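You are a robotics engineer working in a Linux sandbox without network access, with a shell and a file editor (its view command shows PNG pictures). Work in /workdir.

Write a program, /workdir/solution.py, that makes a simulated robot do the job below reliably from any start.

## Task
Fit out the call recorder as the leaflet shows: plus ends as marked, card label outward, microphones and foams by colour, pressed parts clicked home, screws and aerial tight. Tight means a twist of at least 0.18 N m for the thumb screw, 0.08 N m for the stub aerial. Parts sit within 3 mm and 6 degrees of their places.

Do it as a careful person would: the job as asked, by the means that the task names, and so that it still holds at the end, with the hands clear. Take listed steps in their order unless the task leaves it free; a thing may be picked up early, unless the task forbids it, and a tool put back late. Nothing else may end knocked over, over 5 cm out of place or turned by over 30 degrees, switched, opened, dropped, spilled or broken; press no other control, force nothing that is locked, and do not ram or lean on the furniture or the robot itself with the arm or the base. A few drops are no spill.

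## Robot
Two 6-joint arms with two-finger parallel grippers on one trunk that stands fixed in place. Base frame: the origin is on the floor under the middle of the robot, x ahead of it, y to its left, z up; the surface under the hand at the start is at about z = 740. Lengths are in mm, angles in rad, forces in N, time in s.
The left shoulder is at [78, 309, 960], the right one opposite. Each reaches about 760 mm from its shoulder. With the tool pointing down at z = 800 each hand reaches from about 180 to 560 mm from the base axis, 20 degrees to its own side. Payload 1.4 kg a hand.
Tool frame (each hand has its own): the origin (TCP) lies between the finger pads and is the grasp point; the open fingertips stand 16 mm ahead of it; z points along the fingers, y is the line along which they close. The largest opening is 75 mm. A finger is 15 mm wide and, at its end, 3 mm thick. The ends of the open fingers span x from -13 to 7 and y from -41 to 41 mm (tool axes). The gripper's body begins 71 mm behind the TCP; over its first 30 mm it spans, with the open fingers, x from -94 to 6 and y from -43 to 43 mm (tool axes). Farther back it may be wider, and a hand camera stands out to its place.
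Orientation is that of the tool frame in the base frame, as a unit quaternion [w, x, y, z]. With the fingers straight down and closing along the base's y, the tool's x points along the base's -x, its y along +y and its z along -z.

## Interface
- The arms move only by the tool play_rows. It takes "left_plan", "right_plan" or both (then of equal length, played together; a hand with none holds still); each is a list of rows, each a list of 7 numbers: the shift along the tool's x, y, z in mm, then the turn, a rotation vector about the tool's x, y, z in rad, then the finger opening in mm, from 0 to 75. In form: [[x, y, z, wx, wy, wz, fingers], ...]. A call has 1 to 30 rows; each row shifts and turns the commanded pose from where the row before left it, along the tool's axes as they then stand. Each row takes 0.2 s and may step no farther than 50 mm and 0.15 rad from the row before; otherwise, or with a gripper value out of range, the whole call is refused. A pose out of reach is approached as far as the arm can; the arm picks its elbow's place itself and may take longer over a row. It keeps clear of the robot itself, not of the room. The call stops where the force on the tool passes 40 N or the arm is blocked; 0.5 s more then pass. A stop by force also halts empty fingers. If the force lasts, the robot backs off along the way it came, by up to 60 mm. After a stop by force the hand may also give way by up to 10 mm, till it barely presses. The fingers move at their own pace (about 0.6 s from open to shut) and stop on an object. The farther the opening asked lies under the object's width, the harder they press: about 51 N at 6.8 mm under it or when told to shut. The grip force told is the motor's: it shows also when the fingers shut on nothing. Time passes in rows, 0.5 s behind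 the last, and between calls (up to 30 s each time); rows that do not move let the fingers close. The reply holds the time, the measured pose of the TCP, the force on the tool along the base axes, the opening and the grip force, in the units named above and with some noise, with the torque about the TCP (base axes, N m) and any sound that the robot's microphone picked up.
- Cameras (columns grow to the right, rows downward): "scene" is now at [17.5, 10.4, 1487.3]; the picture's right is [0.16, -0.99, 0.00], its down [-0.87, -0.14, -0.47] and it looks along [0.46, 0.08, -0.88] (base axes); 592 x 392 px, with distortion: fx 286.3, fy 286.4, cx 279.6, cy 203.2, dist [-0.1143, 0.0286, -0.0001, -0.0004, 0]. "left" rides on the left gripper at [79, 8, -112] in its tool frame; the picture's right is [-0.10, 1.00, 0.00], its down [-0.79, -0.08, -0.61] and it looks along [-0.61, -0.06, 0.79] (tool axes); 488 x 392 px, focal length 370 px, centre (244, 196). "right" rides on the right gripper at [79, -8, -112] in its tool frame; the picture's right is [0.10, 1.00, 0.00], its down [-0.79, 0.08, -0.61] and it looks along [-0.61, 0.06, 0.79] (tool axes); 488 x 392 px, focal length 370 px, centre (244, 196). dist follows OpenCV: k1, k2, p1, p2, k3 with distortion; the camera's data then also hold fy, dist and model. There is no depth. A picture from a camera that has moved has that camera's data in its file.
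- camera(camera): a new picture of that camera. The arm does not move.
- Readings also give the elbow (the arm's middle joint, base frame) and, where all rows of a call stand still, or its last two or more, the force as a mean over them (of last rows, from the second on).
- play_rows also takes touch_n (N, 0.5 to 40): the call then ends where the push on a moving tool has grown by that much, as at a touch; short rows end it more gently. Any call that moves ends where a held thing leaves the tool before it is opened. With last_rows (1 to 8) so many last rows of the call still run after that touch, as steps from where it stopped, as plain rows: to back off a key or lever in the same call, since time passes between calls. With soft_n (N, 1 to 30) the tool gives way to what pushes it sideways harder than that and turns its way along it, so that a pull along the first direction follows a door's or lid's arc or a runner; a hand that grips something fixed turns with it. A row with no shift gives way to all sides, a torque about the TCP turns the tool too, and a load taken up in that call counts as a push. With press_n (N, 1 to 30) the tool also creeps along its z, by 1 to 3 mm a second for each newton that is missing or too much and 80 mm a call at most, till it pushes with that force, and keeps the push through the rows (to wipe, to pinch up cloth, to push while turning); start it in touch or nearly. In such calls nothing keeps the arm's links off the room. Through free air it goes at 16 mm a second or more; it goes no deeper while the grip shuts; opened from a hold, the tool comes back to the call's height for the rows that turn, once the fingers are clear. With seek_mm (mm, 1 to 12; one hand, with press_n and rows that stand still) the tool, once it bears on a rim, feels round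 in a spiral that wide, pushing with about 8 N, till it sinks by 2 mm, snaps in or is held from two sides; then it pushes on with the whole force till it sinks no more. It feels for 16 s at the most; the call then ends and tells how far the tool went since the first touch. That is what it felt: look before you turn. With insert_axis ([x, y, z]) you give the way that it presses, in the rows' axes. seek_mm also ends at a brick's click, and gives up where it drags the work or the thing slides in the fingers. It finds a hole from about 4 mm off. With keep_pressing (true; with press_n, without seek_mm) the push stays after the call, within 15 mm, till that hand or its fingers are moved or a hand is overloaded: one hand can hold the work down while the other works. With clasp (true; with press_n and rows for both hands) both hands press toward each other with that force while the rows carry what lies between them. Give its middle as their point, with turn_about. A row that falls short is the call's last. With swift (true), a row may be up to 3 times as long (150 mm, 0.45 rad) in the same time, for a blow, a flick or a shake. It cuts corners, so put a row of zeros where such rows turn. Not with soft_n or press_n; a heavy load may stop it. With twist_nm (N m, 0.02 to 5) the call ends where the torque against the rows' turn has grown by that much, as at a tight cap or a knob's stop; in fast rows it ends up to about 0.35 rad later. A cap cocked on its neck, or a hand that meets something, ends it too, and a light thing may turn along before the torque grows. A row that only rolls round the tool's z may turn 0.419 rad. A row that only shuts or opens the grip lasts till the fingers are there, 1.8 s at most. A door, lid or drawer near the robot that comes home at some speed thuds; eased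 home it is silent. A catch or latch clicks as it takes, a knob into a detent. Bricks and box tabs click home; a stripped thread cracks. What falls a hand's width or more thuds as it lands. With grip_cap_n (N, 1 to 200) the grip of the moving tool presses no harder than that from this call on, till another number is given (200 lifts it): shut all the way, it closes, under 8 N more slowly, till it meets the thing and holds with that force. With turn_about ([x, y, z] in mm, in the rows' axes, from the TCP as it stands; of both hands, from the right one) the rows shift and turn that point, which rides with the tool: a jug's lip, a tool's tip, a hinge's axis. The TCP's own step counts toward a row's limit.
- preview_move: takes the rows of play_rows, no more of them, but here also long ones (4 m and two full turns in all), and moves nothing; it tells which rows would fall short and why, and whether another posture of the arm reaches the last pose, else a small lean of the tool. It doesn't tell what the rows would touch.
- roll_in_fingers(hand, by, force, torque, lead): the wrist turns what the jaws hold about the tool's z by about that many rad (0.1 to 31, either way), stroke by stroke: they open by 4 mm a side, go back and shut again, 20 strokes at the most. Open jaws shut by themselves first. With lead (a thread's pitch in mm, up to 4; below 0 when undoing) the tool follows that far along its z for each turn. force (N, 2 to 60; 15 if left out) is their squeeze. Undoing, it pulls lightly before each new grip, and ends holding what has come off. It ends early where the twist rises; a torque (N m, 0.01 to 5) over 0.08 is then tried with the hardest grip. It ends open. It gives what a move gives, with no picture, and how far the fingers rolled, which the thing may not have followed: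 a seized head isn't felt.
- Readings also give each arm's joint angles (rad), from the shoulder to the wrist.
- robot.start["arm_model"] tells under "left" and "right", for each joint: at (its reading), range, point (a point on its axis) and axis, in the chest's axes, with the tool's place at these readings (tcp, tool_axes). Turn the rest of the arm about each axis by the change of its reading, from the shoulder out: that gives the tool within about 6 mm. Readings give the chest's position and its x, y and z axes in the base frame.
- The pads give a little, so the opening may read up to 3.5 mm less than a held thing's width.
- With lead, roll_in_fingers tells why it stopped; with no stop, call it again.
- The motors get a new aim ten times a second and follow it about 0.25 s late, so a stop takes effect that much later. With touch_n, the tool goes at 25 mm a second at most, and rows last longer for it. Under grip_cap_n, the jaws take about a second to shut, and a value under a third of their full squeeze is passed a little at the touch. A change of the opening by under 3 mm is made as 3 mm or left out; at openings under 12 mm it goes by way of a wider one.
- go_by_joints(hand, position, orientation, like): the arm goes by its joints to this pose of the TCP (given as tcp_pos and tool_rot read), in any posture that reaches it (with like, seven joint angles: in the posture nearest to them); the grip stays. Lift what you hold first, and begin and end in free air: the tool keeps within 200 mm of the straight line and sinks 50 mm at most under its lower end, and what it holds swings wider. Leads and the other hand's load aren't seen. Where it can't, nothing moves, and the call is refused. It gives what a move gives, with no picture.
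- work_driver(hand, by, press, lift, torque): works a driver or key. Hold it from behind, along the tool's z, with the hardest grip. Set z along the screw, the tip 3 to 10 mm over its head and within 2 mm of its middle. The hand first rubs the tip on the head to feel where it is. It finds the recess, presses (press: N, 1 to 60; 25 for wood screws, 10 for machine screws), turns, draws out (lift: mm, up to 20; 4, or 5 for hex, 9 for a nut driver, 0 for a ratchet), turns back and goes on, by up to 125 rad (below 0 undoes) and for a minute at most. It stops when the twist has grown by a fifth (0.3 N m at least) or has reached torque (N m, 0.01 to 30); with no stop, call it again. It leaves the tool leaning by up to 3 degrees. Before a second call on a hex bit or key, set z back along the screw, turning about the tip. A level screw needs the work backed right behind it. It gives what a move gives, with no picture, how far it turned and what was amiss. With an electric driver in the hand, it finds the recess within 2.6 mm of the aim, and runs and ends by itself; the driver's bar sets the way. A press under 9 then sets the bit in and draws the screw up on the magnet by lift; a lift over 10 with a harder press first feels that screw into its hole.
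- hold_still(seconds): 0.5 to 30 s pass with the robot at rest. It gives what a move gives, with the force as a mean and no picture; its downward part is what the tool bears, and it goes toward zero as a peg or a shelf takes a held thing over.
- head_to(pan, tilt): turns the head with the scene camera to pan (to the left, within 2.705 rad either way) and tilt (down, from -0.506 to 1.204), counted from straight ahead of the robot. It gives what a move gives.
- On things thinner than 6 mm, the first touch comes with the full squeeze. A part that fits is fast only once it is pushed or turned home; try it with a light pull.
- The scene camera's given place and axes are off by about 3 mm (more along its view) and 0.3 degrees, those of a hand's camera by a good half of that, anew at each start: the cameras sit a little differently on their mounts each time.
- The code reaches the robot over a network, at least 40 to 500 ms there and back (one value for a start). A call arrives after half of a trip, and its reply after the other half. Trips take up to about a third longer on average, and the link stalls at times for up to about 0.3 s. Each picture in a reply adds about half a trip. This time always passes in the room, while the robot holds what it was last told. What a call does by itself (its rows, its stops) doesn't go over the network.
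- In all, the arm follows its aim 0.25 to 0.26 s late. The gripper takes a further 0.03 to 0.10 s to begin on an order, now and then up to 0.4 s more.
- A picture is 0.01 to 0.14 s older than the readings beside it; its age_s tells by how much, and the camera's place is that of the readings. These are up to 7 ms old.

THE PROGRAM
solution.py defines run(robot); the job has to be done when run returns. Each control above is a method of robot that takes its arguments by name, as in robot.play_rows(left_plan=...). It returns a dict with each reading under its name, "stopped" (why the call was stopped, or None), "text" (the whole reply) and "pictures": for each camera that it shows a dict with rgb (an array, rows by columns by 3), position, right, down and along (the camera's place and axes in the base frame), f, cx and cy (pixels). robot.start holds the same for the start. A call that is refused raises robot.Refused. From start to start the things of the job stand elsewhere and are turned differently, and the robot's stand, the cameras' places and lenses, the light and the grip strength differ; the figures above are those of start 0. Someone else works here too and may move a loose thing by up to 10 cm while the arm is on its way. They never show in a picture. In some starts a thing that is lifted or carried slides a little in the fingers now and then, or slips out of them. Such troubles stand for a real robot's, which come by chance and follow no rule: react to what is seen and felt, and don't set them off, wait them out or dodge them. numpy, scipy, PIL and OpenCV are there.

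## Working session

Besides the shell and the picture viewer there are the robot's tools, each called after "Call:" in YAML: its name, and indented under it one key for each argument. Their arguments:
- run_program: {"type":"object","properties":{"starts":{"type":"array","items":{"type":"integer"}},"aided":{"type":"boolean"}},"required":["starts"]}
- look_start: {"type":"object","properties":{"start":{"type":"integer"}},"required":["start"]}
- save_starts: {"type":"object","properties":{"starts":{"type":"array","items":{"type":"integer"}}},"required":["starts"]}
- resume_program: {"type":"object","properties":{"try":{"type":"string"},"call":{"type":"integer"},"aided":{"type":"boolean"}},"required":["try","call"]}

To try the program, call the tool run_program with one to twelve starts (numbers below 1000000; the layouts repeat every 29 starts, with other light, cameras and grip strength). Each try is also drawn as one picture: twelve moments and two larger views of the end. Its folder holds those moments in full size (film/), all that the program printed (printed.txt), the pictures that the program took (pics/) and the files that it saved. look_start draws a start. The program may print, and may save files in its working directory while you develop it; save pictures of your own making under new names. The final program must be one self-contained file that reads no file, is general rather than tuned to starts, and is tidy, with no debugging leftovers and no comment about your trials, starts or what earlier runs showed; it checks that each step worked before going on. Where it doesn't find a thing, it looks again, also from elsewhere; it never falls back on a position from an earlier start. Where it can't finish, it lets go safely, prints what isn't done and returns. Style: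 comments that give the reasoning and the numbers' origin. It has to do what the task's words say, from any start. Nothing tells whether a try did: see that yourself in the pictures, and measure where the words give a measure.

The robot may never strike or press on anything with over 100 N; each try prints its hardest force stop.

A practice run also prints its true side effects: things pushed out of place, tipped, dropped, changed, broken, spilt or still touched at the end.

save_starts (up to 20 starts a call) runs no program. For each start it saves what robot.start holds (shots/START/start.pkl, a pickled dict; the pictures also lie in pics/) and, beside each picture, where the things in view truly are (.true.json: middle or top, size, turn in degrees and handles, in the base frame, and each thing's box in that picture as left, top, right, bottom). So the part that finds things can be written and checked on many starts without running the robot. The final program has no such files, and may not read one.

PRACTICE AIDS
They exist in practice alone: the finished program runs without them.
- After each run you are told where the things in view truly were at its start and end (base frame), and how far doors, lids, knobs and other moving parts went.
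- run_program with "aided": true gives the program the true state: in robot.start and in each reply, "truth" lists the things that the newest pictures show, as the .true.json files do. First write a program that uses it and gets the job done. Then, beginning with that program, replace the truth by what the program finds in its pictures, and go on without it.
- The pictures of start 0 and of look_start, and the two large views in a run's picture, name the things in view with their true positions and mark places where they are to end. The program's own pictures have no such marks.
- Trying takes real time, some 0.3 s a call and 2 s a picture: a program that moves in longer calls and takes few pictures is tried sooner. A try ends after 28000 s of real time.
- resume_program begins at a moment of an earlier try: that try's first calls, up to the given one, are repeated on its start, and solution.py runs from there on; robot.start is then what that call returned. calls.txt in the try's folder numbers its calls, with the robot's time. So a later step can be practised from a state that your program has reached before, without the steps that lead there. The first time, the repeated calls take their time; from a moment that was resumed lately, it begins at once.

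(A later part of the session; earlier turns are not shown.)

```bash
cd /workdir && cat dev/p4_arm.py
```

```text
from p3_vision import *


def log(*a):  # DEV
    pass  # DEV


# --------------------------------------------------------------------- arm
# Joint angles q are counted from the posture with the upper arm upright and
# the tool straight down; the lengths are those of robot.start["arm_model"].
HALF = np.pi / 2
LOW = np.array([-2.58, -1.536, 0.035 - HALF, -1.536 - HALF, -1.536, -2.059])
HIGH = np.array([2.58, 2.059, 3.054 - HALF, 1.536 - HALF, 1.536, 2.059])
LINKS = [(Z, (0, 0, 0)), (Y, (20, 0, 0)), (Y, (0, 0, 264)), (Y, (245, 0, 60)), (X, (0, 0, -74)), (Z, (0, 0, 0))]
DOWN = turn(np.pi * Y)
FLANGE = DOWN @ shift(44, 0, 166.3)
FOREARM, BEND = np.hypot(245, 60), np.arctan2(245, 60)
# The hand cameras' mean places on the tool; each start's own is measured.
MOUNT = {"left": shift(78.55, 8.07, -110.89) @ turn((-0.4940, -0.5450, 1.6024)),
         "right": shift(79.19, -7.81, -111.47) @ turn((-0.5327, -0.4831, 1.4159))}
# Measured on the joints: stiffness in N mm / rad; the lag behind the command that
# friction causes, its scatter, and half the play between motor and link, in rad.
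STIFF = np.array([80, 80, 80, 10, 10, 10]) * 1e3
DRAG = np.array([5.5, 19, 14, 12, 12, 10]) * 1e-3
SCATTER = np.array([2.2, 5, 5, 4, 3.5, 3.5]) * 1e-3
PLAY = np.array([3, 0, 0, 0, 1.5, 1.5]) * 1e-3
# What a fit of joint offsets and the foot's place leaves over, in mm and rad.
STRAY = np.repeat([0.6, 0.003], 3)
JOINT_SETS = [np.flatnonzero([k >> j & 1 for j in range(6)]) for k in range(1, 64)]


def chain(q):
    """The six joints' frames and the tool's, seen from the arm's foot."""
    frames, T = [], np.eye(4)
    for (axis, offset), angle in zip(LINKS, q):
        step = turn(axis * angle)
        step[:3, 3] = offset
        T = T @ step
        frames.append(T)
    return frames + [T @ FLANGE]


def angles(T):
    """The inverse of chain() with the elbow up; None out of reach."""
    wrist = T[:3, 3] - T[:3, :3] @ (44, 0, 166.3)
    swing = np.arctan2(wrist[1], wrist[0])
    M = (turn(-swing * Z) @ T @ DOWN)[:3, :3]
    pitch = np.arctan2(M[0, 2], M[2, 2])
    x, z = np.hypot(*wrist[:2]) - 20 + 74 * np.sin(pitch), wrist[2] + 74 * np.cos(pitch)
    cos = (x * x + z * z - 264 ** 2 - FOREARM ** 2) / (2 * 264 * FOREARM)
    if abs(cos) > 1:
        return None
    elbow = np.arccos(cos)
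    shoulder = np.arctan2(x, z) - np.arctan2(FOREARM * np.sin(elbow), 264 + FOREARM * cos)
    return np.array([swing, shoulder, elbow - BEND, pitch - shoulder - elbow + BEND,
                     np.arcsin(min(max(-M[1, 2], -1), 1)), np.arctan2(M[1, 0], M[1, 1])])


def slack(q):
    """How far a posture is from the joints' ends and from the stretched elbow."""
    return float(min((q - LOW).min(), (HIGH - q).min(), 0.35 * (q[2] + BEND - 0.12)))


def jacobian(frames, point):
    """Shift of a point, and the turn, for each joint (base axes)."""
    axes = np.array([F[:3, :3] @ axis for F, (axis, _) in zip(frames, LINKS)])
    return np.vstack([np.cross(axes, point - np.array([F[:3, 3] for F in frames[:6]])).T, axes.T])


def finger_balls():
    """Balls (x, y, z, radius) that fill the finger on the +y side when shut."""
    balls = []
    for z in (14.8, 10, 5, 0, -6, -13, -21, -30, -40, -50, -60):
        far, inner, outer = (np.interp(z, SECTIONS[:, 0], SECTIONS[:, k]) for k in (1, 2, 3))
        r = (outer - inner) / 2
        balls += [(x, inner + r, z, r) for x in np.linspace(far + r, 6.4 - r, int((6.4 - far) / (4 + r)) + 1)]
    return np.array(balls)


FINGER = finger_balls()
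PALM = np.array([(x, y, -86, 15) for x in (-79, -56, -33, -9) for y in (-29, -10, 10, 29)]
                + [(x, y, z, 4) for x in (-90, 2) for y in np.linspace(-40, 40, 7) for z in (-75, -97)]
                + [(x, y, z, r) for x, z, r in ((-86, -67, 7), (-74, -56, 6)) for y in np.linspace(-36, 36, 7)]     # a rack
                + [(-44, 0, z, 34) for z in (-115, -140, -166)]
                + [(x, 0, -124, 10) for x in range(-5, 80, 14)]       # the camera's stalk
                + [(86, 0, -122, 26)], float)                         # the camera, on either hand


def hand_balls(opening):
    finger = FINGER + (0, opening / 2, 0, 0)
    return np.vstack([finger, finger * (1, -1, 1, 1), PALM])


def moved(T, balls):
    return np.c_[apply(T, balls[:, :3]), balls[:, 3]]


def read_pose(reply, name):
    T = shift(reply[name + "_tcp_pos"])
    T[:3, :3] = Rotation.from_quat(np.roll(reply[name + "_tool_rot"], -1)).as_matrix()
    return T


def camera_pose(picture):
    return frame(picture["right"], picture["along"], picture["position"])


class Obstacles:
    """Boxes and cylinders, as (pose, half sizes, is round), and the table."""

    def __init__(self, solids, balls=None):
        self.poses = np.array([s[0] for s in solids]).reshape(-1, 4, 4)
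        self.half = np.array([s[1] for s in solids], float).reshape(-1, 3)
        self.round = np.array([s[2] for s in solids], bool)
        self.span = np.einsum("kij,kj->ki", np.abs(self.poses[:, :3, :3]), self.half)
        self.balls = balls      # the other arm

    def distances(self, balls, far=30.0, table=True):
        """Each ball's distance from the nearest obstacle, `far` at most."""
        p, r = balls[:, :3], balls[:, 3]
        out = np.minimum(p[:, 2] - TABLE, far + r) if table else far + r
        close = (np.abs(p[:, None] - self.poses[:, :3, 3]) < self.span + (r + far)[:, None, None]).all(-1)
        i, k = np.nonzero(close)
        local = np.abs(np.einsum("ni,nij->nj", p[i] - self.poses[k, :3, 3], self.poses[k, :3, :3]))
        local[:, 0] = np.where(self.round[k], np.hypot(local[:, 0], local[:, 1]), local[:, 0])
        local[self.round[k], 1] = -1e3
        d = local - self.half[k]
        np.minimum.at(out, i, np.sqrt((np.maximum(d, 0) ** 2).sum(1)) + np.minimum(d.max(1, initial=-1e3), 0))
        if self.balls is not None:
            # The robot keeps its arms apart by itself; 20 mm more spares it that.
            big = np.flatnonzero(r > 12)
            apart = np.linalg.norm(p[big, None] - self.balls[:, :3], axis=-1) - self.balls[:, 3]
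            out[big] = np.minimum(out[big], apart.min(1) - 20)
        return out - r

    def clearance(self, balls, **options):
        return float(self.distances(balls, **options).min())


class Belief:
    """A Kalman filter over the errors of arms, cameras and things. Each look
    ties a thing to a camera, and so mends both by what is least sure."""

    def __init__(self):
        self.cov, self.nodes = np.zeros((0, 0)), []

    def add(self, node, spread):
        node.slot = slice(len(self.cov), len(self.cov) + len(spread))
        self.cov = np.pad(self.cov, (0, len(spread)))
        self.nodes.append(node)
        self.reset(node.slot, spread)

    def reset(self, slot, spread):
        self.cov[slot] = self.cov[:, slot] = 0
        self.loosen(slot, spread)

    def loosen(self, slot, spread):
        self.cov[slot, slot] += np.diag(np.square(spread))

    def update(self, A, S, x, C):
        """A maps the errors to a motion of covariance S, which was found to be x with covariance C."""
        K = self.cov @ A.T @ np.linalg.inv(S)
        self.cov -= K @ (S - C) @ K.T
        self.cov = (self.cov + self.cov.T) / 2
        for node in self.nodes:
            node.correct(K[node.slot] @ x)


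class Body:
    """A thing or the head's camera. It lies at `local` on its parent: the
    base (None), another thing or a hand."""

    def __init__(self, belief, name, kind=None):
        self.belief, self.name, self.kind = belief, name, kind
        self.parent, self.local = None, np.eye(4)
        self.known = self.sure = self.fitted = False        # sure: a hand's camera has seen it there
        self.unseen = None      # which spots of the table are still to be searched for it
        belief.add(self, np.zeros(6))

    @property
    def base(self):
        return np.eye(4) if self.parent is None else self.parent.pose

    @property
    def pose(self):
        return self.base @ self.local

    @property
    def centre(self):
        return apply(self.pose, self.kind.middle if self.kind else np.zeros(3))

    @property
    def item(self):
        return self.kind.mesh, self.pose

    def rides(self, other):
        return self.parent is other or (isinstance(self.parent, Body) and self.parent.rides(other))

    def put(self, pose, spread, parent=None):
        """Sets the pose, with its scatter in the parent's axes."""
        self.parent, self.known = parent, True
        self.local = inv(self.base) @ pose
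        self.belief.reset(self.slot, spread)

    def motion(self, point):
        """How each error of the filter moves a point of this body."""
        A = np.zeros((6, len(self.belief.cov))) if self.parent is None else self.parent.motion(point)
        A[:, self.slot] = lever(self.base, self.centre, point)
        return A

    def correct(self, x):
        self.local = about(apply(self.local, self.kind.middle if self.kind else np.zeros(3)), x) @ self.local


class Arm:
    """One arm. All poses are true ones: the readings' errors (an offset on each
    joint, a misplaced foot and a stray rest at the tool) are measured by eye."""

    def __init__(self, robot, belief, name):
        self.robot, self.belief, self.name = robot, belief, name
        self.side = 1 if name == "left" else -1
        self.stand = shift(60, 300 * self.side, 960)
        self.error = np.zeros(18)
        belief.add(self, np.r_[[0.015, 0.015, 0.015, 0.035, 0.035, 0.04], [5] * 3, [0.01] * 3, STRAY])
        self.correct(self.error)
        self.mount = MOUNT[name]
        self.q = np.zeros(6)
        self.drag, self.bias = DRAG.copy(), np.zeros(6)     # each joint's lag is learnt: bias +- drag
        self.heard = ""
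        self.load, self.load_at = np.zeros(3), np.zeros(3)      # the force it is to exert, and where on the tool
        self.take(robot.start)
        self.grip = min(self.width, 75)
        self.aim = self.motors.copy()           # the commanded joint angles

    def correct(self, x):
        self.error = self.error + x
        self.foot, self.stray = self.stand @ nudge(self.error[6:12]), nudge(self.error[12:])

    def motion(self, point):
        frames, A = self.frames(self.q), np.zeros((6, len(self.belief.cov)))
        A[:, self.slot] = np.hstack([jacobian(frames, point), lever(self.foot, self.foot[:3, 3], point),
                                     lever(frames[-1], frames[-1][:3, 3], point)])
        return A

    def take(self, reply):
        s, a = self.side, np.radians(np.degrees(reply[self.name + "_joint angles"]).round(1))
        self.weigh(np.array([-s * a[0], a[1], a[3] - HALF, a[4] - HALF, s * (a[5] - HALF), s * a[6]]),
                   read_pose(reply, self.name))
        self.width = reply[self.name + "_grip_width"]
        self.reply = reply

    def weigh(self, q, read):
        """The angles come in steps of 0.1 degrees (0.6 mrad of error), the tool's
        place to 0.1 mm and its turn to 0.8 mrad; all are weighed together."""
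        frames = [self.stand @ F for F in chain(q)]
        T = frames[-1]
        J, noise = jacobian(frames, T[:3, 3]), np.diag((np.repeat([0.1, 8e-4], 3) / 6e-4) ** 2)
        self.motors = q + J.T @ np.linalg.solve(J @ J.T + noise, np.r_[(read - T)[:3, 3], rotvec(read @ inv(T))])
        q = np.clip(self.q, self.motors - PLAY, self.motors + PLAY)
        # The stray error and the bias belong to a posture, so they fade as the arm moves on.
        keep, part = np.exp(-norm(q - self.q) / 0.7), slice(self.slot.stop - 6, self.slot.stop)
        self.belief.cov[part] *= keep
        self.belief.cov[:, part] *= keep
        self.belief.loosen(part, STRAY * np.sqrt(1 - keep ** 2))
        self.correct(np.r_[np.zeros(12), (keep - 1) * self.error[12:]])
        self.q, self.bias = q, self.bias * keep

    def frames(self, q):
        frames = [self.foot @ F for F in chain(q + self.error[:6])]
        return frames[:6] + [frames[6] @ self.stray]

    @property
    def pose(self):
        return self.frames(self.q)[-1]

    @property
    def told(self):
        """The tool's pose as the robot itself reckons it."""
        return self.stand @ chain(self.motors)[-1]

    def solve(self, T, margin=0.07):
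        """The readings that put the tool at T, if it can go there."""
        q = angles(inv(self.foot) @ T @ inv(self.stray))
        if q is None or slack(q) < margin or slack(q - self.error[:6]) < margin:
            return None
        return q - self.error[:6]

    def balls(self, q, hand):
        """The arm as balls, given those that ride on the tool."""
        frames = self.frames(q)
        shoulder, elbow, wrist, bend = (frames[k][:3, 3] for k in (1, 2, 3, 4))
        along = np.linspace(0.2, 1, 5)[:, None]
        links = np.vstack([shoulder + (elbow - shoulder) * along, elbow + (wrist - elbow) * along,
                           bend + 40 * frames[3][:3, 0]])
        return np.vstack([moved(frames[-1], hand), np.c_[links, np.full(len(links), 46)]])

    def play(self, aims, **options):
        """Sends commanded joint angles as rows, cut to the rows' limits."""
        rows, last = [], self.aim
        T = chain(last)[-1]
        for aim in aims:
            # A command beyond the joints' ends would be cut short, and the count of rows lost.
            aim = np.clip(aim, np.maximum(LOW + 0.01, [-9, -9, 0.1 - BEND, -9, -9, -9]), HIGH - 0.01)
            n = int(np.abs(aim - last).max() / 0.14) + 1
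            while True:
                poses = [chain(last + (aim - last) * k / n)[-1] for k in range(1, n + 1)]
                steps = [gap(A, B) for A, B in zip([T] + poses, poses)]
                if all(norm(s[:3]) < 48 and norm(s[3:]) < 0.145 for s in steps):
                    break
                n += 1
            rows += [[*map(float, s), float(self.grip)] for s in steps]
            last, T = aim, poses[-1]
        self.aim = last.copy()
        for k in range(0, len(rows), 30):
            self.take(self.robot.play_rows(**{self.name + "_plan": rows[k:k + 30]}, **options))
            self.heard += self.reply["text"]
            if self.reply["stopped"]:
                self.aim = self.motors.copy()       # as the robot has it after a stop
                return False
            if "out of reach" in self.reply["text"]:
                self.resync()
                self.reply["stopped"] = "a row fell short"
                return False
        return True

    def resync(self):
        """Rows are relative, so where the command isn't known it is set anew."""
        T = self.told
        self.aim = self.motors.copy()
        self.take(self.robot.go_by_joints(hand=self.name, position=T[:3, 3].tolist(),
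                                          orientation=np.roll(Rotation.from_matrix(T[:3, :3]).as_quat(), 1).tolist()))

    def sag(self, q):
        """What the command must lead by, friction aside, for the joints to bear the load."""
        frames = self.frames(q)
        return self.bias + self.load @ jacobian(frames, apply(frames[-1], self.load_at))[:3] / STIFF

    def follow(self, path, rest=2, **options):
        """Goes along joint angles, leading each joint by its friction."""
        aims, last, full = [], self.q, self.drag + PLAY
        lead = np.clip(self.aim - self.q - self.sag(self.q), -full, full)
        for q in path:
            lead = np.where(np.abs(q - last) > 1e-3, np.sign(q - last) * full, lead)
            aims.append(q + lead + self.sag(q))
            last = q
        return self.play(aims + aims[-1:] * rest, **options)

    def step(self, joints, moves, rows=1):
        """Moves these joints alone. The others are eased toward the middle of their friction, which holds them."""
        sag, shares = self.sag(self.q), np.minimum(np.arange(1, rows + 3) / rows, 1)[:, None]
        aims = np.tile(self.motors + sag + np.clip(self.aim - self.motors - sag, -0.4 * self.drag, 0.4 * self.drag), (rows + 2, 1))
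        aims[:, joints] = (self.q + sag)[joints] + shares * moves + np.sign(moves) * (self.drag + PLAY)[joints]
        return self.play(aims)

    def trim(self, tip, goal, within, tries=8, drift=(0, 0)):
        """Brings the tool's point `tip` to where it is at the pose `goal`, within so much sideways
        (of a line that drifts by `drift` for each mm down), in height, in tilt and in yaw. The joints
        stick and slip, so each try moves only those that will do and that scatter least.
        Returns the last miss, in units of `within`."""
        scale = np.eye(6)
        scale[:2, 2] = drift
        scale /= np.array(within)[[0, 0, 1, 2, 2, 3], None]

        def size(e):
            return max(norm(e[:2]), abs(e[2]), norm(e[3:5]), abs(e[5]))

        stuck = 0
        for k in range(tries + 1):
            frames = self.frames(self.q)
            point = apply(frames[-1], tip)
            miss = scale @ np.r_[apply(goal, tip) - point, rotvec(goal @ inv(frames[-1]))]
            log("   trim", miss / np.diag(scale) * (1, 1, 1, 1e3, 1e3, 1e3), self.bias * 1e3)  # DEV
            if size(miss) < 1 or k == tries:
                break
            J, options = scale @ jacobian(frames, point), []
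            for joints in JOINT_SETS:
                moves = np.linalg.lstsq(J[:, joints], miss, rcond=None)[0]
                rest = size(miss - J[:, joints] @ moves)
                options.append((30 * max(rest - 0.8, 0) + rest + norm(J[:, joints] * SCATTER[joints]) + 5 * norm(moves), joints, moves))
            _, joints, moves = min(options, key=lambda o: o[0])
            log("     move", joints + 1, moves * 1e3)  # DEV
            before, ways = self.motors, np.sign(moves)
            if np.abs(moves).max() > 0.15 or stuck > 2 or not self.step(joints, moves):
                break
            # A hand that stays far off, try after try, rests on something.
            stuck = stuck + 1 if norm(self.motors - before) < 0.15 * norm(moves) and norm(moves) > 0.02 else 0
            late = (self.aim - self.motors - self.sag(self.q))[joints] - ways * self.drag[joints]
            late = np.clip(late + 4e-3 * ways * (np.abs(self.motors - before)[joints] < 1e-3), -0.01, 0.01)
            self.bias[joints] += 0.35 * late
            self.drag[joints] = np.clip(self.drag[joints] + 0.12 * ways * late, 0.6 * DRAG[joints], 1.5 * DRAG[joints])
        return size(miss)

    def arc(self, tip):
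        """Where the point `tip` goes, and the shoulder's turn, for each mm that the shoulder alone lowers it."""
        frames = self.frames(self.q)
        way = jacobian(frames, apply(frames[-1], tip))[:3, 1]
        return way / -way[2], 1 / -way[2]

    def dip(self, tip, depth):
        """Lowers the hand, 5 mm a row, by the shoulder alone, which keeps the other joints where they were trimmed."""
        return self.step([1], np.array([depth * self.arc(tip)[1]]), 1 + int(max(depth, 0) / 5))

    def bear(self, tip, q, forces):
        """Stays at the angles q and pushes down at `tip` with each force in turn. Every joint
        gets just the lead that its share of the force needs, so nothing is shoved sideways."""
        frames = self.frames(q)
        share = -jacobian(frames, apply(frames[-1], tip))[2] / STIFF
        return self.play([q + self.sag(q) + share * f + np.clip(share * f, -DRAG, DRAG) * [0, 1, 1, 0, 0, 0] for f in forces])

    def line(self, T, step=15.0):
        """Joint angles along the straight way to T; None if it leaves the reach."""
        start = self.pose
        way = gap(start, T)
        n = int(max(norm(way[:3]) / step, norm(way[3:]) / 0.08)) + 1
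        path = [self.solve(start @ nudge(way * k / n), 0.02) for k in range(1, n + 1)]
        return None if any(q is None for q in path) else path

    def set_grip(self, opening, **options):
        self.grip = opening
        return self.play([self.aim], **options)
```

Call:
run_program:
  starts: [60,64,66,68]
  aided: true

```text
start 60: the program ran to its end; ended at 582 s after 289 calls; force stops 0; side effects: rec card is still touched; picture: runs/025_start60/film.png
truly, at the start (base frame, mm): recorder case middle [506.0, -158.0, 764.0], turned -88.0 degrees; drier canister middle [674.0, -80.0, 755.0], turned -109.0 degrees; recorder lid middle [664.0, 257.0, 760.0], turned -81.0 degrees; recorder cell middle [334.0, 3.0, 753.0], turned -178.0 degrees; recorder cell middle [660.0, -218.0, 753.0], turned -98.0 degrees; recorder cell middle [470.0, 42.0, 762.0], turned 47.0 degrees; recorder cell middle [312.0, 116.0, 753.0], turned -92.0 degrees; memory card middle [442.0, 196.0, 765.0], turned -94.0 degrees; thumb screw middle [277.0, -415.0, 753.0], turned 95.0 degrees; thumb screw middle [352.0, -591.0, 752.0], turned -150.0 degrees; stub aerial middle [532.0, -522.0, 804.0], turned -111.0 degrees; red microphone middle [626.0, -392.0, 750.0], turned -166.0 degrees; red foam windshield middle [531.0, -344.0, 790.0], turned -111.0 degrees; cell board middle [472.0, 116.0, 750.0], turned -94.0 degrees; drilled block middle [529.0, -440.0, 759.0], turned -111.0 degrees
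truly, at the end (base frame, mm): recorder case middle [353.0, -121.0, 764.0], turned -179.0 degrees; drier canister middle [674.0, -80.0, 755.0], turned -109.0 degrees; recorder lid middle [664.0, 257.0, 760.0], turned -81.0 degrees; recorder cell middle [410.0, -123.0, 762.0], turned -179.0 degrees; recorder cell middle [346.0, -77.0, 762.0], turned 180.0 degrees; recorder cell middle [346.0, -123.0, 762.0], turned -180.0 degrees; recorder cell middle [410.0, -77.0, 762.0], turned 180.0 degrees; memory card middle [438.0, 192.0, 852.0], turned -94.0 degrees; thumb screw middle [277.0, -415.0, 753.0], turned 95.0 degrees; thumb screw middle [352.0, -591.0, 752.0], turned -150.0 degrees; stub aerial middle [532.0, -522.0, 804.0], turned -111.0 degrees; red microphone middle [626.0, -392.0, 750.0], turned -166.0 degrees; yellow microphone middle [568.0, -423.0, 790.0], turned -111.0 degrees; red foam windshield middle [531.0, -344.0, 790.0], turned -111.0 degrees; yellow foam windshield middle [509.0, -400.0, 790.0], turned -111.0 degrees; cell board middle [472.0, 116.0, 750.0], turned -94.0 degrees
capped
t 582 calls 289 undone ['card', 'drier', 'lid', 'thumb screw', 'thumb screw', 'aerial', 'red microphone', 'yellow microphone', 'red foam', 'yellow foam']

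start 64: the program ran to its end; ended at 2452 s after 1408 calls; force stops 0; side effects: none; picture: runs/025_start64/film.png
truly, at the start (base frame, mm): recorder case middle [491.0, 205.0, 764.0], turned 160.0 degrees; drier canister middle [514.0, 627.0, 755.0], turned -45.0 degrees; recorder lid middle [765.0, 522.0, 760.0], turned 161.0 degrees; recorder cell middle [443.0, 478.0, 758.0], turned 164.0 degrees; recorder cell middle [382.0, 377.0, 753.0], turned -125.0 degrees; recorder cell middle [691.0, 359.0, 753.0], turned 77.0 degrees; recorder cell middle [327.0, 500.0, 753.0], turned -83.0 degrees; memory card middle [491.0, 545.0, 765.0], turned -92.0 degrees; thumb screw middle [305.0, -98.0, 752.0], turned -125.0 degrees; thumb screw middle [509.0, -269.0, 752.0], turned -108.0 degrees; stub aerial middle [542.0, -150.0, 804.0], turned -90.0 degrees; red microphone middle [576.0, 61.0, 750.0], turned 73.0 degrees; yellow microphone middle [611.0, -103.0, 750.0], turned -73.0 degrees; red foam windshield middle [477.0, 15.0, 790.0], turned -90.0 degrees; yellow foam windshield middle [477.0, -45.0, 790.0], turned -90.0 degrees; cell board middle [524.0, 466.0, 750.0], turned -92.0 degrees
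truly, at the end (base frame, mm): recorder case middle [306.0, 75.0, 764.0], turned 90.0 degrees; recorder lid middle [327.0, 74.0, 782.0], turned 90.0 degrees; thumb screw middle [327.0, -27.0, 785.0], turned -11.0 degrees; thumb screw middle [327.0, 177.0, 785.0], turned -153.0 degrees; stub aerial middle [246.0, 75.0, 815.0], turned 35.0 degrees; red microphone middle [246.0, -10.0, 801.0], turned -42.0 degrees; yellow microphone middle [303.0, -114.0, 750.0], turned -6.0 degrees; red foam windshield middle [477.0, 15.0, 790.0], turned -90.0 degrees; yellow foam windshield middle [477.0, -45.0, 790.0], turned -90.0 degrees; drilled block middle [510.0, -75.0, 759.0], turned -90.0 degrees
capped
t 2452 calls 1408 undone ['yellow microphone', 'red foam', 'yellow foam']

start 66: the program ran to its end; ended at 2304 s after 1342 calls; force stops 0; side effects: none; picture: runs/025_start66/film.png
truly, at the start (base frame, mm): recorder case middle [380.0, 74.0, 764.0], turned -3.0 degrees; drier canister middle [370.0, 436.0, 755.0], turned -171.0 degrees; recorder lid middle [701.0, 463.0, 760.0], turned -96.0 degrees; recorder cell middle [395.0, 222.0, 753.0], turned 146.0 degrees; recorder cell middle [609.0, 134.0, 753.0], turned -78.0 degrees; recorder cell middle [317.0, 307.0, 753.0], turned -72.0 degrees; memory card middle [486.0, 428.0, 765.0], turned -89.0 degrees; thumb screw middle [405.0, -246.0, 753.0], turned -52.0 degrees; thumb screw middle [548.0, -351.0, 752.0], turned -103.0 degrees; red microphone middle [585.0, -43.0, 750.0], turned -141.0 degrees; yellow microphone middle [618.0, -165.0, 750.0], turned -91.0 degrees; red foam windshield middle [477.0, -85.0, 790.0], turned -90.0 degrees; yellow foam windshield middle [477.0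, -145.0, 790.0], turned -90.0 degrees; drilled block middle [510.0, -175.0, 759.0], turned -90.0 degrees; cell board middle [522.0, 351.0, 750.0], turned -89.0 degrees
truly, at the end (base frame, mm): recorder case middle [324.0, -23.0, 764.0], turned 91.0 degrees; recorder lid middle [345.0, -23.0, 782.0], turned 91.0 degrees; thumb screw middle [346.0, -125.0, 785.0], turned 13.0 degrees; thumb screw middle [343.0, 79.0, 785.0], turned -142.0 degrees; stub aerial middle [264.0, -24.0, 815.0], turned 32.0 degrees; yellow microphone middle [263.0, 61.0, 801.0], turned 90.0 degrees; red foam windshield middle [265.0, -109.0, 829.0], turned 144.0 degrees; yellow foam windshield middle [263.0, 61.0, 829.0], turned 114.0 degrees
t 2304 calls 1342 undone []

start 68: the program ran to its end; ended at 1769 s after 988 calls; force stops 0; side effects: rec block is still touched; picture: runs/025_start68/film.png
truly, at the start (base frame, mm): recorder case middle [480.0, 60.0, 764.0], turned 10.0 degrees; drier canister middle [691.0, 172.0, 755.0], turned 28.0 degrees; recorder lid middle [732.0, 513.0, 760.0], turned -177.0 degrees; recorder cell middle [382.0, 531.0, 753.0], turned 131.0 degrees; recorder cell middle [517.0, 526.0, 753.0], turned -48.0 degrees; recorder cell middle [309.0, 140.0, 753.0], turned 58.0 degrees; memory card middle [480.0, 443.0, 765.0], turned -90.0 degrees; thumb screw middle [480.0, -205.0, 770.0], turned -90.0 degrees; thumb screw middle [600.0, -355.0, 752.0], turned -75.0 degrees; stub aerial middle [542.0, -250.0, 804.0], turned -90.0 degrees; red microphone middle [618.0, -85.0, 750.0], turned -94.0 degrees; yellow microphone middle [607.0, -189.0, 750.0], turned -90.0 degrees; red foam windshield middle [477.0, -85.0,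 790.0], turned -90.0 degrees; yellow foam windshield middle [477.0, -145.0, 790.0], turned -90.0 degrees; cell board middle [515.0, 365.0, 750.0], turned -90.0 degrees; drilled block middle [510.0, -175.0, 759.0], turned -90.0 degrees
truly, at the end (base frame, mm): recorder case middle [302.0, -50.0, 764.0], turned -90.0 degrees; recorder lid middle [281.0, -50.0, 782.0], turned -90.0 degrees; thumb screw middle [280.0, 52.0, 785.0], turned 50.0 degrees; thumb screw middle [281.0, -152.0, 785.0], turned 8.0 degrees; stub aerial middle [362.0, -50.0, 815.0], turned 149.0 degrees; red microphone middle [618.0, -85.0, 750.0], turned -94.0 degrees; yellow microphone middle [607.0, -189.0, 750.0], turned -90.0 degrees; red foam windshield middle [477.0, -85.0, 790.0], turned -90.0 degrees; yellow foam windshield middle [477.0, -145.0, 790.0], turned -90.0 degrees; drilled block middle [510.0, -175.0, 759.0], turned -90.0 degrees; leaflet middle [889.0, -23.0, 873.0], turned -94.0 degrees
capped
t 1768 calls 988 undone ['red microphone', 'yellow microphone', 'red foam', 'yellow foam']
```

```bash
cd /workdir && for s in 60 64 66 68; do echo == $s; grep "!!\|relay\|case to\|lost\|thud\|crack\|drag " runs/025_start$s/log.txt | sed 's/np.float64//g' | cut -c1-130; done
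```

```text
== 60
[19 62] lost aerial
[32 91] lost red microphone
[32 91] lost yellow microphone
[45 125] lost red microphone
[54 148] case to [ 350. -125.] 3.14 right 45 [-0.02  0.5  -0.87] []
[191 402] relay cell 2 right 9.2 [337.01  22.99 752.71] [-0.71  0.71 -0.  ]
[207 440] !! Trying again: stopped in row 10 (right hand): the held thing left the tool; the commanded pose is now the measured on
[210 444] lost cell 2
[273 561] !! Trying again: the card lies badly in the hand
[277 567] !! Trying again: the card lies badly in the hand
[280 571] !! Trying again: the card lies badly in the hand
[283 574] !! Trying again: the card lies badly in the hand
[286 578] !! Trying again: the card lies badly in the hand
[289 582] !! Trying again: the card lies badly in the hand
== 64
[36 72] case to [310.  75.] 1.57 left 45 [-0. -0. -1.] []
[100 200] !! Trying again: the cell 4 is not where it was
[106 209] lost cell 4
[161 292] !! Trying again: stopped in row 13 (left hand): the held thing left the tool; the commanded pose is now the measured one
[162 294] lost cell 4
[204 351] relay cell 3 left 12.2 [ 297.01 -177.01  752.71] [-0.71  0.71 -0.  ]
[384 618] !! Trying again: the card did not go down into its place
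[570 863] !! Trying again: the drier did not go down into its place
[571 864] lost drier
[625 957] drag lid left 0.42 [-53.74  53.74   0.  ] [ 0.89  0.27 -0.36] [-0.29  0.96 -0.  ] [-60.44  60.44   6.52] [765.0, 522.0, 
[646 1002] drag lid left -0.53 [  -0. -100.    0.] [ 0.86  0.37 -0.36] [ 0.39 -0.92 -0.  ] [ 0.   44.53 12.51] [711.0, 589.0, 760.
[660 1028] relay lid left 12.4 [ 360. -280.  734.] [0. 0. 1.]
[740 1156] relay screw 1 right 7.8 [320.   -97.1  752.76] [-0. -1. -0.]
[915 1522] relay screw 2 right 9.2 [ 303.81 -136.19  752.76] [ 0.71  0.71 -0.  ]
[1247 2184] relay red microphone left 14.4 [ 343.   -143.    752.25] [-0.71  0.71 -0.07]
[1340 2330] relay yellow microphone right 12.6 [320.   -87.48 752.25] [-0.   -1.   -0.07]
[1343 2340] !! Trying again: the yellow microphone is not where it was
[1349 2351] relay yellow microphone right 15.4 [320.   -87.48 752.25] [-0.   -1.   -0.07]
[1352 2363] !! Trying again: the yellow microphone is not where it was
[1358 2372] relay yellow microphone right 16.9 [320.   -87.48 752.25] [-0.   -1.   -0.07]
[1408 2452] !! Trying again: the fingers did not get round the yellow microphone
== 66
[29 68] case to [310. -25.] 1.57 right 45 [ 0.26 -0.02 -0.97] []
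[60 135] !! Trying again: the cell 2 is not where it was
[66 143] lost cell 2
[297 499] drag lid left -1.28 [-42.   -72.75   0.  ] [ 0.63  0.15 -0.76] [ 0.46 -0.86  0.21] [22.26 38.56 12.5 ] [701.0, 463.0, 76
[315 533] relay lid left 14.9 [360. 240. 734.] [0. 0. 1.]
[460 729] !! Trying again: the lid did not go down into its place
[648 1092] relay screw 2 right 9.1 [280.   137.1  752.76] [ 0.  1. -0.]
[835 1465] !! Trying again: stopped in row 21 (left hand): the held thing left the tool; the commanded pose is now the measured on
[1112 1941] relay yellow microphone right 13.6 [320.   127.48 752.25] [ 0.    1.   -0.07]
[1342 2304] !! The recorder is fitted out.
== 68
[28 59] case to [310. -50.] -1.57 left 45 [ 0.26  0.04 -0.97] []
[160 277] relay cell 4 left 10.3 [320.   144.05 752.71] [-0. -1. -0.]
[255 420] !! Trying again: the card did not go down into its place
[285 460] !! Trying again: the card did not go down into its place
[313 497] !! Trying again: the card did not go down into its place
[340 534] !! Trying again: the card did not go down into its place
[361 562] !! Trying again: the card did not go down into its place
[431 659] relay lid left 11.4 [360. 200. 734.] [0. 0. 1.]
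[629 1066] !! Trying again: stopped in row 27 (left hand): the held thing left the tool; the commanded pose is now the measured on
[969 1731] relay red microphone right 17.7 [343.   183.   752.25] [-0.71 -0.71 -0.07]
[988 1768] !! Trying again: the fingers did not get round the red microphone
```

```bash
cd /workdir && cat > tmp/f.sh <<'E'
f(){ grep -v "trim \|     move\|still?" /workdir/runs/$1/log.txt | sed 's/np.float64//g' | awk -F'[][ ]' -v a=$2 -v b=$3 '$2>=a && $2<=b' | cut -c1-${4:-200}; }
E
. tmp/f.sh; f 025_start60 255 290
```

```text
[258 530] look right [('case', (0.65), (0.51)), ('cell 2', (0.51), (0.92))] ov/0258.jpg
[258 530] check cell 2 True True 1 True [0.47 2.33 0.03] [346.0, -77.0, 762.0] yaw 180.0 tilt 63 [353.0, -121.0, 764.0] yaw -179.0 tilt 0
[258 530] advance card
[258 530] ===== card card left 3.8 [-0.02 -0.26 -0.97] [442.0, 196.0, 765.0] yaw -94.0 tilt 0
[260 542] astray [ 0.01  0.05 -0.01 -0.02  0.   -0.01]
[264 546] look left [('card', (0.74), (0.88))] ov/0264.jpg
[267 550] look left [('card', (0.71), (0.87))] ov/0267.jpg
[271 557] at grip 14 [-0.8   0.45 -1.04 -0.   -0.02  0.01]
[272 558] shut 1.1 52.5
[273 561] lifted [ 1.93  2.58  3.66 -0.01  0.    0.  ]
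[273 561] advance card
[273 561] !! Trying again: the card lies badly in the hand
[277 567] advance card
[277 567] !! Trying again: the card lies badly in the hand
[280 571] advance card
[280 571] !! Trying again: the card lies badly in the hand
[283 574] advance card
[283 574] !! Trying again: the card lies badly in the hand
[286 578] advance card
[286 578] !! Trying again: the card lies badly in the hand
[289 582] advance card
[289 582] !! Trying again: the card lies badly in the hand
```

```bash
cd /workdir && cat dev/p6_plan.py
```

```text
from p5_world import *

# ---------------------------------------------------------------- planning
# The trunk's platform and the head's mast, as the head's camera shows them.
TRUNK = [slab((-200, 170), (-420, 420), (0, 895)), drum(70, (895, 1500))]
HOVER = 45.0        # a hand comes and goes straight down and up over this height
FINGERTIP = np.array([1.0, 0, 16])


class Grip:
    """The tool's pose on a thing, the thing's width there, and what speaks against it."""

    def __init__(self, pose, width, cost=0.0, fits=True):
        self.pose, self.width, self.cost = pose, width, cost
        self.fits = fits        # whether the thing can be fitted in this grip, or only moved
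        # A thing that points at the hand's camera hides its own tip.
        self.cost += 6 * max(abs(unit(MOUNT["left"][:3, 3] * (1, 0, 1)) @ inv(pose)[:3, 2]) - 0.85, 0)


def grips(point, width, slants, depths=(7,), cost=0.0, across=(0,), fits=True):
    """Grips that close along y (turned by `across` about z) on a point, which then lies
    `depth` ahead of the TCP. The tool comes down -z, slanted about the closing line."""
    return [Grip(shift(point) @ turn(a * Z) @ turn(-np.radians(s) * Y) @ DOWN @ shift(1, 0, -d), width,
                 cost + 0.06 * (d - depths[0]), fits) for a in across for s in slants for d in depths]


def both(*degrees):
    return sorted({s * d for d in degrees for s in (-1, 1)})


STEEP, ANY = both(0, 15, 30, 40), both(0, 15, 30, 45, 55, 65, 75, 90, 110, 130)
FLIPS = (0, np.pi)
GRIPS = {
    CELL: grips((0, 0, 24), 25.4, both(90, 75, 105, 60, 120, 50, 130), (9, 12))
    + grips((0, 0, 38), 25.4, both(0, 25, 40), fits=False) + grips((0, 0, 10), 25.4, both(180, 155, 140), fits=False)
    + [Grip(shift(0, 0, 24) @ turn(s * HALF * X) @ DOWN @ shift(1, 0, -9), 49, 1.0, False) for s in (-1, 1)],
    CARD: grips((0, 0, 25), 2, STEEP, (10,), across=FLIPS),
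    DRIER: grips((0, 0, 22), 18.7, STEEP, (9,)) + grips((0, 0, 18), 18.7, both(45, 50), (11,))
    + grips((0, 0, 15), 18.7, both(65, 90, 115, 135), (11,), fits=False),
    SCREW: grips((0, 0, 39), 25.5, ANY, (8, 12)),
    AERIAL: grips((0, 0, 12), 20.8, ANY, (9, 12)),
    LID: grips((0, 0, 33), 14, both(0, 15), (10,), across=FLIPS)
    + [g for x in (-26, 0, 26) for g in grips((x, 0, 34), 14, both(30, 40, 47, 53), (10,), abs(x) / 30, FLIPS, False)]
    + grips((0, 0, 33), 70, STEEP, (10,), 1.5, (HALF, -HALF), False),
    CASE: [g for x in (-35, 35) for g in grips((x, 58.5, 28), 45, STEEP, (8,), across=FLIPS)]
    + [g for x in (-60, -20, 20, 60) for g in grips((x, -79.6, 20), 2.8, STEEP, (8,), 1.5, FLIPS)]
    + [g for x in (-113.6, 113.6) for y in (-55, 12) for g in grips((x, y, 20), 2.8, STEEP, (8,), 2.0, (HALF, -HALF))]}
for colour in SOCKETS:
    GRIPS[MICROPHONES[colour]] = grips((0, 0, 22), 20.2, ANY, (9, 12)) + grips((0, 0, 48), 15.6, ANY, (9, 12), 0.3)
    GRIPS[FOAMS[colour]] = grips((0, 0, 27), 31.8, ANY, (6,))


class Stance:
    """One way for an arm to be at a thing in a grip."""

    def __init__(self, arm, grip, tool, swivel, cost):
        self.arm, self.grip, self.tool, self.swivel, self.cost = arm, grip, tool, swivel, cost
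        self.opening = 75
        # It comes and goes upward, as far as the fingers' plane allows.
        self.up = unit(Z - tool[:3, 1] * tool[2, 1])

    def raised(self, height):
        return shift(self.up * height) @ self.tool


def solids_of(kind, pose):
    return [(pose @ local, half, is_round) for local, half, is_round in kind.solids]


def level(pose):
    """A round thing's pose, spun so that its y axis is level."""
    return pose if abs(pose[2, 2]) > 0.95 else frame(Z, pose[:3, 2], pose[:3, 3])


class Planner:
    """Chooses grips and ways that the arms can manage without touching anything."""

    def __init__(self, world):
        self.world = world
        self.failed = []        # (body, tool's pose); a new try prefers another way

    def obstacles(self, but=(), arm=None, extra=()):
        """All that stands still; with `arm`, the other arm too."""
        solids = [solid for b in self.world.known(but) if not any(b.rides(a) for a in self.world.arms)
                  for solid in solids_of(b.kind, b.pose)]
        other = arm and self.world.other(arm)
        return Obstacles([*solids, *TRUNK, *extra], other and other.balls(other.q, self.riders(other)))

    def riders(self, arm):
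        """The balls of a hand and of what it holds."""
        return np.vstack([hand_balls(max(arm.width, arm.grip))]
                         + [moved(b.local, b.kind.balls) for b in self.world.things if b.parent is arm])

    def stances(self, arm, body, pose, grip, obstacles, placing=False, swivels=(0,), strict=True):
        """The ways to hold a body at `pose` in this grip, best first. A lying thing swivels
        into line as the fingers close on it. Plans are made with `strict` margins, so
        that they can still be carried out when things turn out to lie a little differently."""
        kind, out = body.kind, []
        margin, least, skew = (0.09, 1.2, 0.5) if strict else (0.04, -1.0, 0.65)
        count = kind.turns or 24
        pose = pose if kind.turns else level(pose)
        own = Obstacles(solids_of(kind, pose))
        pivot = apply(pose @ grip.pose, (-1, 0, 9))
        for swivel in swivels:
            there = about(pivot, np.r_[0, 0, 0, 0, 0, swivel]) @ pose
            if swivel and obstacles.clearance(moved(there, kind.balls) + (0, 0, 6, 0), table=False) < least - 0.7:
                continue
            for k in range(count):
                tool = there @ turn(2 * np.pi * k / count * Z) @ grip.pose
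                if tool[2, 2] > -0.35 or abs(tool[2, 1]) > skew:
                    continue
                stance = Stance(arm, grip, tool, swivel, grip.cost + 3 * abs(swivel) + 3 * abs(tool[2, 1]))
                low, high = arm.solve(tool, margin), arm.solve(stance.raised(HOVER), margin)
                if low is None or high is None or (strict and own.clearance(moved(tool, PALM), table=False) < 4):
                    continue
                costs = []
                for spare in 30 * abs(swivel) + np.array([20, 13, 7]):
                    opening = min(grip.width + spare, 75)
                    room = self.room(arm, stance, low, opening, obstacles)
                    if room > least:
                        costs.append((4 / max(room, 1) + max(1 - room, 0) + 8 / (opening - grip.width), opening))
                    if room > 5:
                        break
                if costs:
                    cost, stance.opening = min(costs)
                    stance.cost += cost + 0.12 / min(slack(low), slack(high), 0.5) + (2.5 if placing else 1) * (1 + tool[2, 2])
                    stance.cost += sum(max(3 - 6 * norm(gap(T, tool) * (0.005, 0.005, 0.005, 1, 1, 1)), 0)
                                       for b, T in self.failed if b is body)
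                    out.append(stance)
        return sorted(out, key=lambda s: s.cost)

    def room(self, arm, stance, q, opening, obstacles):
        """The least gap round a hand on its way to a stance, 8 mm at most. The
        body and the links, whose shapes are rougher, need 4 mm more."""
        hand = hand_balls(opening)
        hand[-len(PALM):, 3] += 4
        room = min(obstacles.clearance(moved(stance.tool, hand), far=8), 8)
        if room > -1:
            balls = [moved(stance.raised(h), hand) for h in (8, 20, HOVER)] + [arm.balls(q, hand[:0])]
            room = min(room, obstacles.clearance(np.vstack(balls), far=8))
        return room

    def takes(self, body, pose=None, arms=None):
        """For each arm and grip, the best stance to take a body from where it lies."""
        pose = body.pose if pose is None else pose
        obstacles, best = self.obstacles([body]), {}
        lying = not body.kind.turns and abs(pose[2, 2]) < 0.5
        for swivels in ((0,), (-0.25, 0.25), (-0.5, 0.5))[:3 if lying else 1]:
            for arm in arms or self.world.arms:
                for grip in GRIPS[body.kind]:
                    if (arm, grip) not in best:
                        for stance in self.stances(arm, body, pose, grip, obstacles, swivels=swivels)[:1]:
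                            best[arm, grip] = stance
        return best

    def ways_out(self, body, obstacles):
        """Clear shifts on the table that bring a body nearer or give it more room, best first."""
        balls = moved(body.pose, body.kind.balls)

        def room(way):
            return obstacles.clearance(balls + np.r_[way, 0], far=20, table=False)

        def plight(way):
            far = min(norm((body.centre + way - arm.foot[:3, 3])[:2]) for arm in self.world.arms)
            return max(far - 610, 0) - (0.2 if body.kind.big else 2) * room(way) + 0.05 * norm(way)

        least, ways = min(room(np.zeros(3)) - 0.5, 6), []
        for heading in circle(1, 0):
            for way in heading * np.arange(8, 90, 8)[:, None]:
                if room(way) < least or self.world.inside(body.centre + way) < 60:
                    break
                ways.append(way)
        ways.sort(key=plight)
        return [w for k, w in enumerate(ways) if all(unit(w) @ unit(v) < 0.99 for v in ways[:k])][:5]

    def rake(self, body):
        """A stance of the shut fingertips behind a body or, where they can't get
        there, on top of it; and the way to draw them. None if there is none."""
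        obstacles, own, hand = self.obstacles([body]), Obstacles(solids_of(body.kind, body.pose)), hand_balls(0)
        heights = np.arange(apply(body.pose, body.kind.mesh.points)[:, 2].max() + 8, TABLE + 3, -2.0)
        behind, options = np.arange(-body.kind.size, min(body.kind.size, 40) + 40, 5.0), []
        for rank, way in enumerate(self.ways_out(body, obstacles)):
            tips = (body.centre * (1, 1, 0) - behind[:, None] * unit(way))[:, None] + heights[:, None] * Z
            for arm, tilt, spin in itertools.product(self.world.arms, (0, 0.4, 0.7, 0.9, 1.05, 1.2), both(0, HALF, 1.9)):
                radial = turn(np.arctan2(*(body.centre - arm.foot[:3, 3])[1::-1]) * Z)
                R = radial @ turn(-tilt * Y) @ turn(spin * Z) @ DOWN @ shift(-FINGERTIP)
                if arm.solve(shift(tips[0, -1]) @ R) is None:
                    continue
                # How far down the hand gets at each point, and how deep it then hooks behind something.
                balls = np.pad(tips, ((0, 0), (0, 0), (0, 1)))[:, :, None] + moved(R, hand)
                free = (own.distances(balls.reshape(-1, 4), far=2).reshape(balls.shape[:3]) > 0).all(-1)
                lowest = np.maximum(np.cumprod(free, 1).sum(1) - 1, 0)
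                on = own.distances((balls[np.arange(len(behind)), lowest] - (0, 0, 3, 0)).reshape(-1, 4), far=2, table=False)
                rest, on = heights[lowest], (on.reshape(len(behind), -1)[:, :len(FINGER) * 2] < 0).any(1)
                for k in range(3, len(behind)):
                    hook = rest[max(k - 8, 0):k].max() - rest[k]
                    if hook > 3 or (on[k - 3:k + 1].all() and rest[k - 3:k].min() >= rest[k]):
                        cost = 0.6 * rank - np.clip(hook, 0, 12) / 4 + 1.5 * tilt + 0.015 * behind[k] * (1 if hook > 3 else 0.3)
                        options.append((cost, arm, shift(tips[k, lowest[k]]) @ R, way + unit(way) * 12))
        for cost, arm, tool, way in sorted(options, key=lambda o: o[0]):
            stance = Stance(arm, None, tool, 0, cost)
            stance.up = Z
            poses = [shift(way * t + Z * h) @ tool for t in (0, 0.3, 0.6, 1) for h in (0, 20, HOVER)]
            if all(q is not None and obstacles.clearance(arm.balls(q, hand), far=4, table=False) > 2
                   and obstacles.clearance(moved(T, PALM), far=8) > 6 for T in poses for q in [arm.solve(T, 0.08)]):
                return stance, way
        return None

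    def route(self, arm, goal, room):
        """Joint angles to `goal` that keep `room` mm from everything; None if there is no way."""
        start, obstacles, hand = arm.q, self.obstacles(arm=arm), self.riders(arm)

        def gap_at(q):
            return obstacles.clearance(arm.balls(q, hand), far=room + 1)

        def lifted(q, height, draw):
            T = arm.frames(q)[-1]
            inward = unit((arm.foot[:3, 3] - T[:3, 3]) * (1, 1, 0))
            up = arm.solve(shift(Z * height + inward * draw) @ T, 0.03) if height else q
            return np.clip(q - (0, height / 450, 0, 0, 0, 0), LOW + 0.05, HIGH - 0.05) if up is None else up

        # Near its ends the way may be as tight as the ends are.
        ends = [(q, min(gap_at(q) - 1.5, room)) for q in (start, goal)]
        for a, b, draw in ((0, 0, 0), (50, 0, 0), (0, 50, 0), (50, 50, 0), (110, 110, 0), (110, 110, 70), (190, 190, 70)):
            corners = [start, lifted(start, a, draw), lifted(goal, b, draw), goal]
            path = []
            for p, q in zip(corners, corners[1:]):
                n = int(np.ceil(np.abs((q - p) * (1.3, 1.3, 1.3, 1, 1, 0.5)).max() / 0.05))
                path += [p + (q - p) * (k + 1) / n for k in range(n)]
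            if all(gap_at(q) >= min(least + 60 * norm(q - end) for end, least in ends + [(q, room)]) for q in path):
                return path[::-2][::-1] or [goal]
        return None
```

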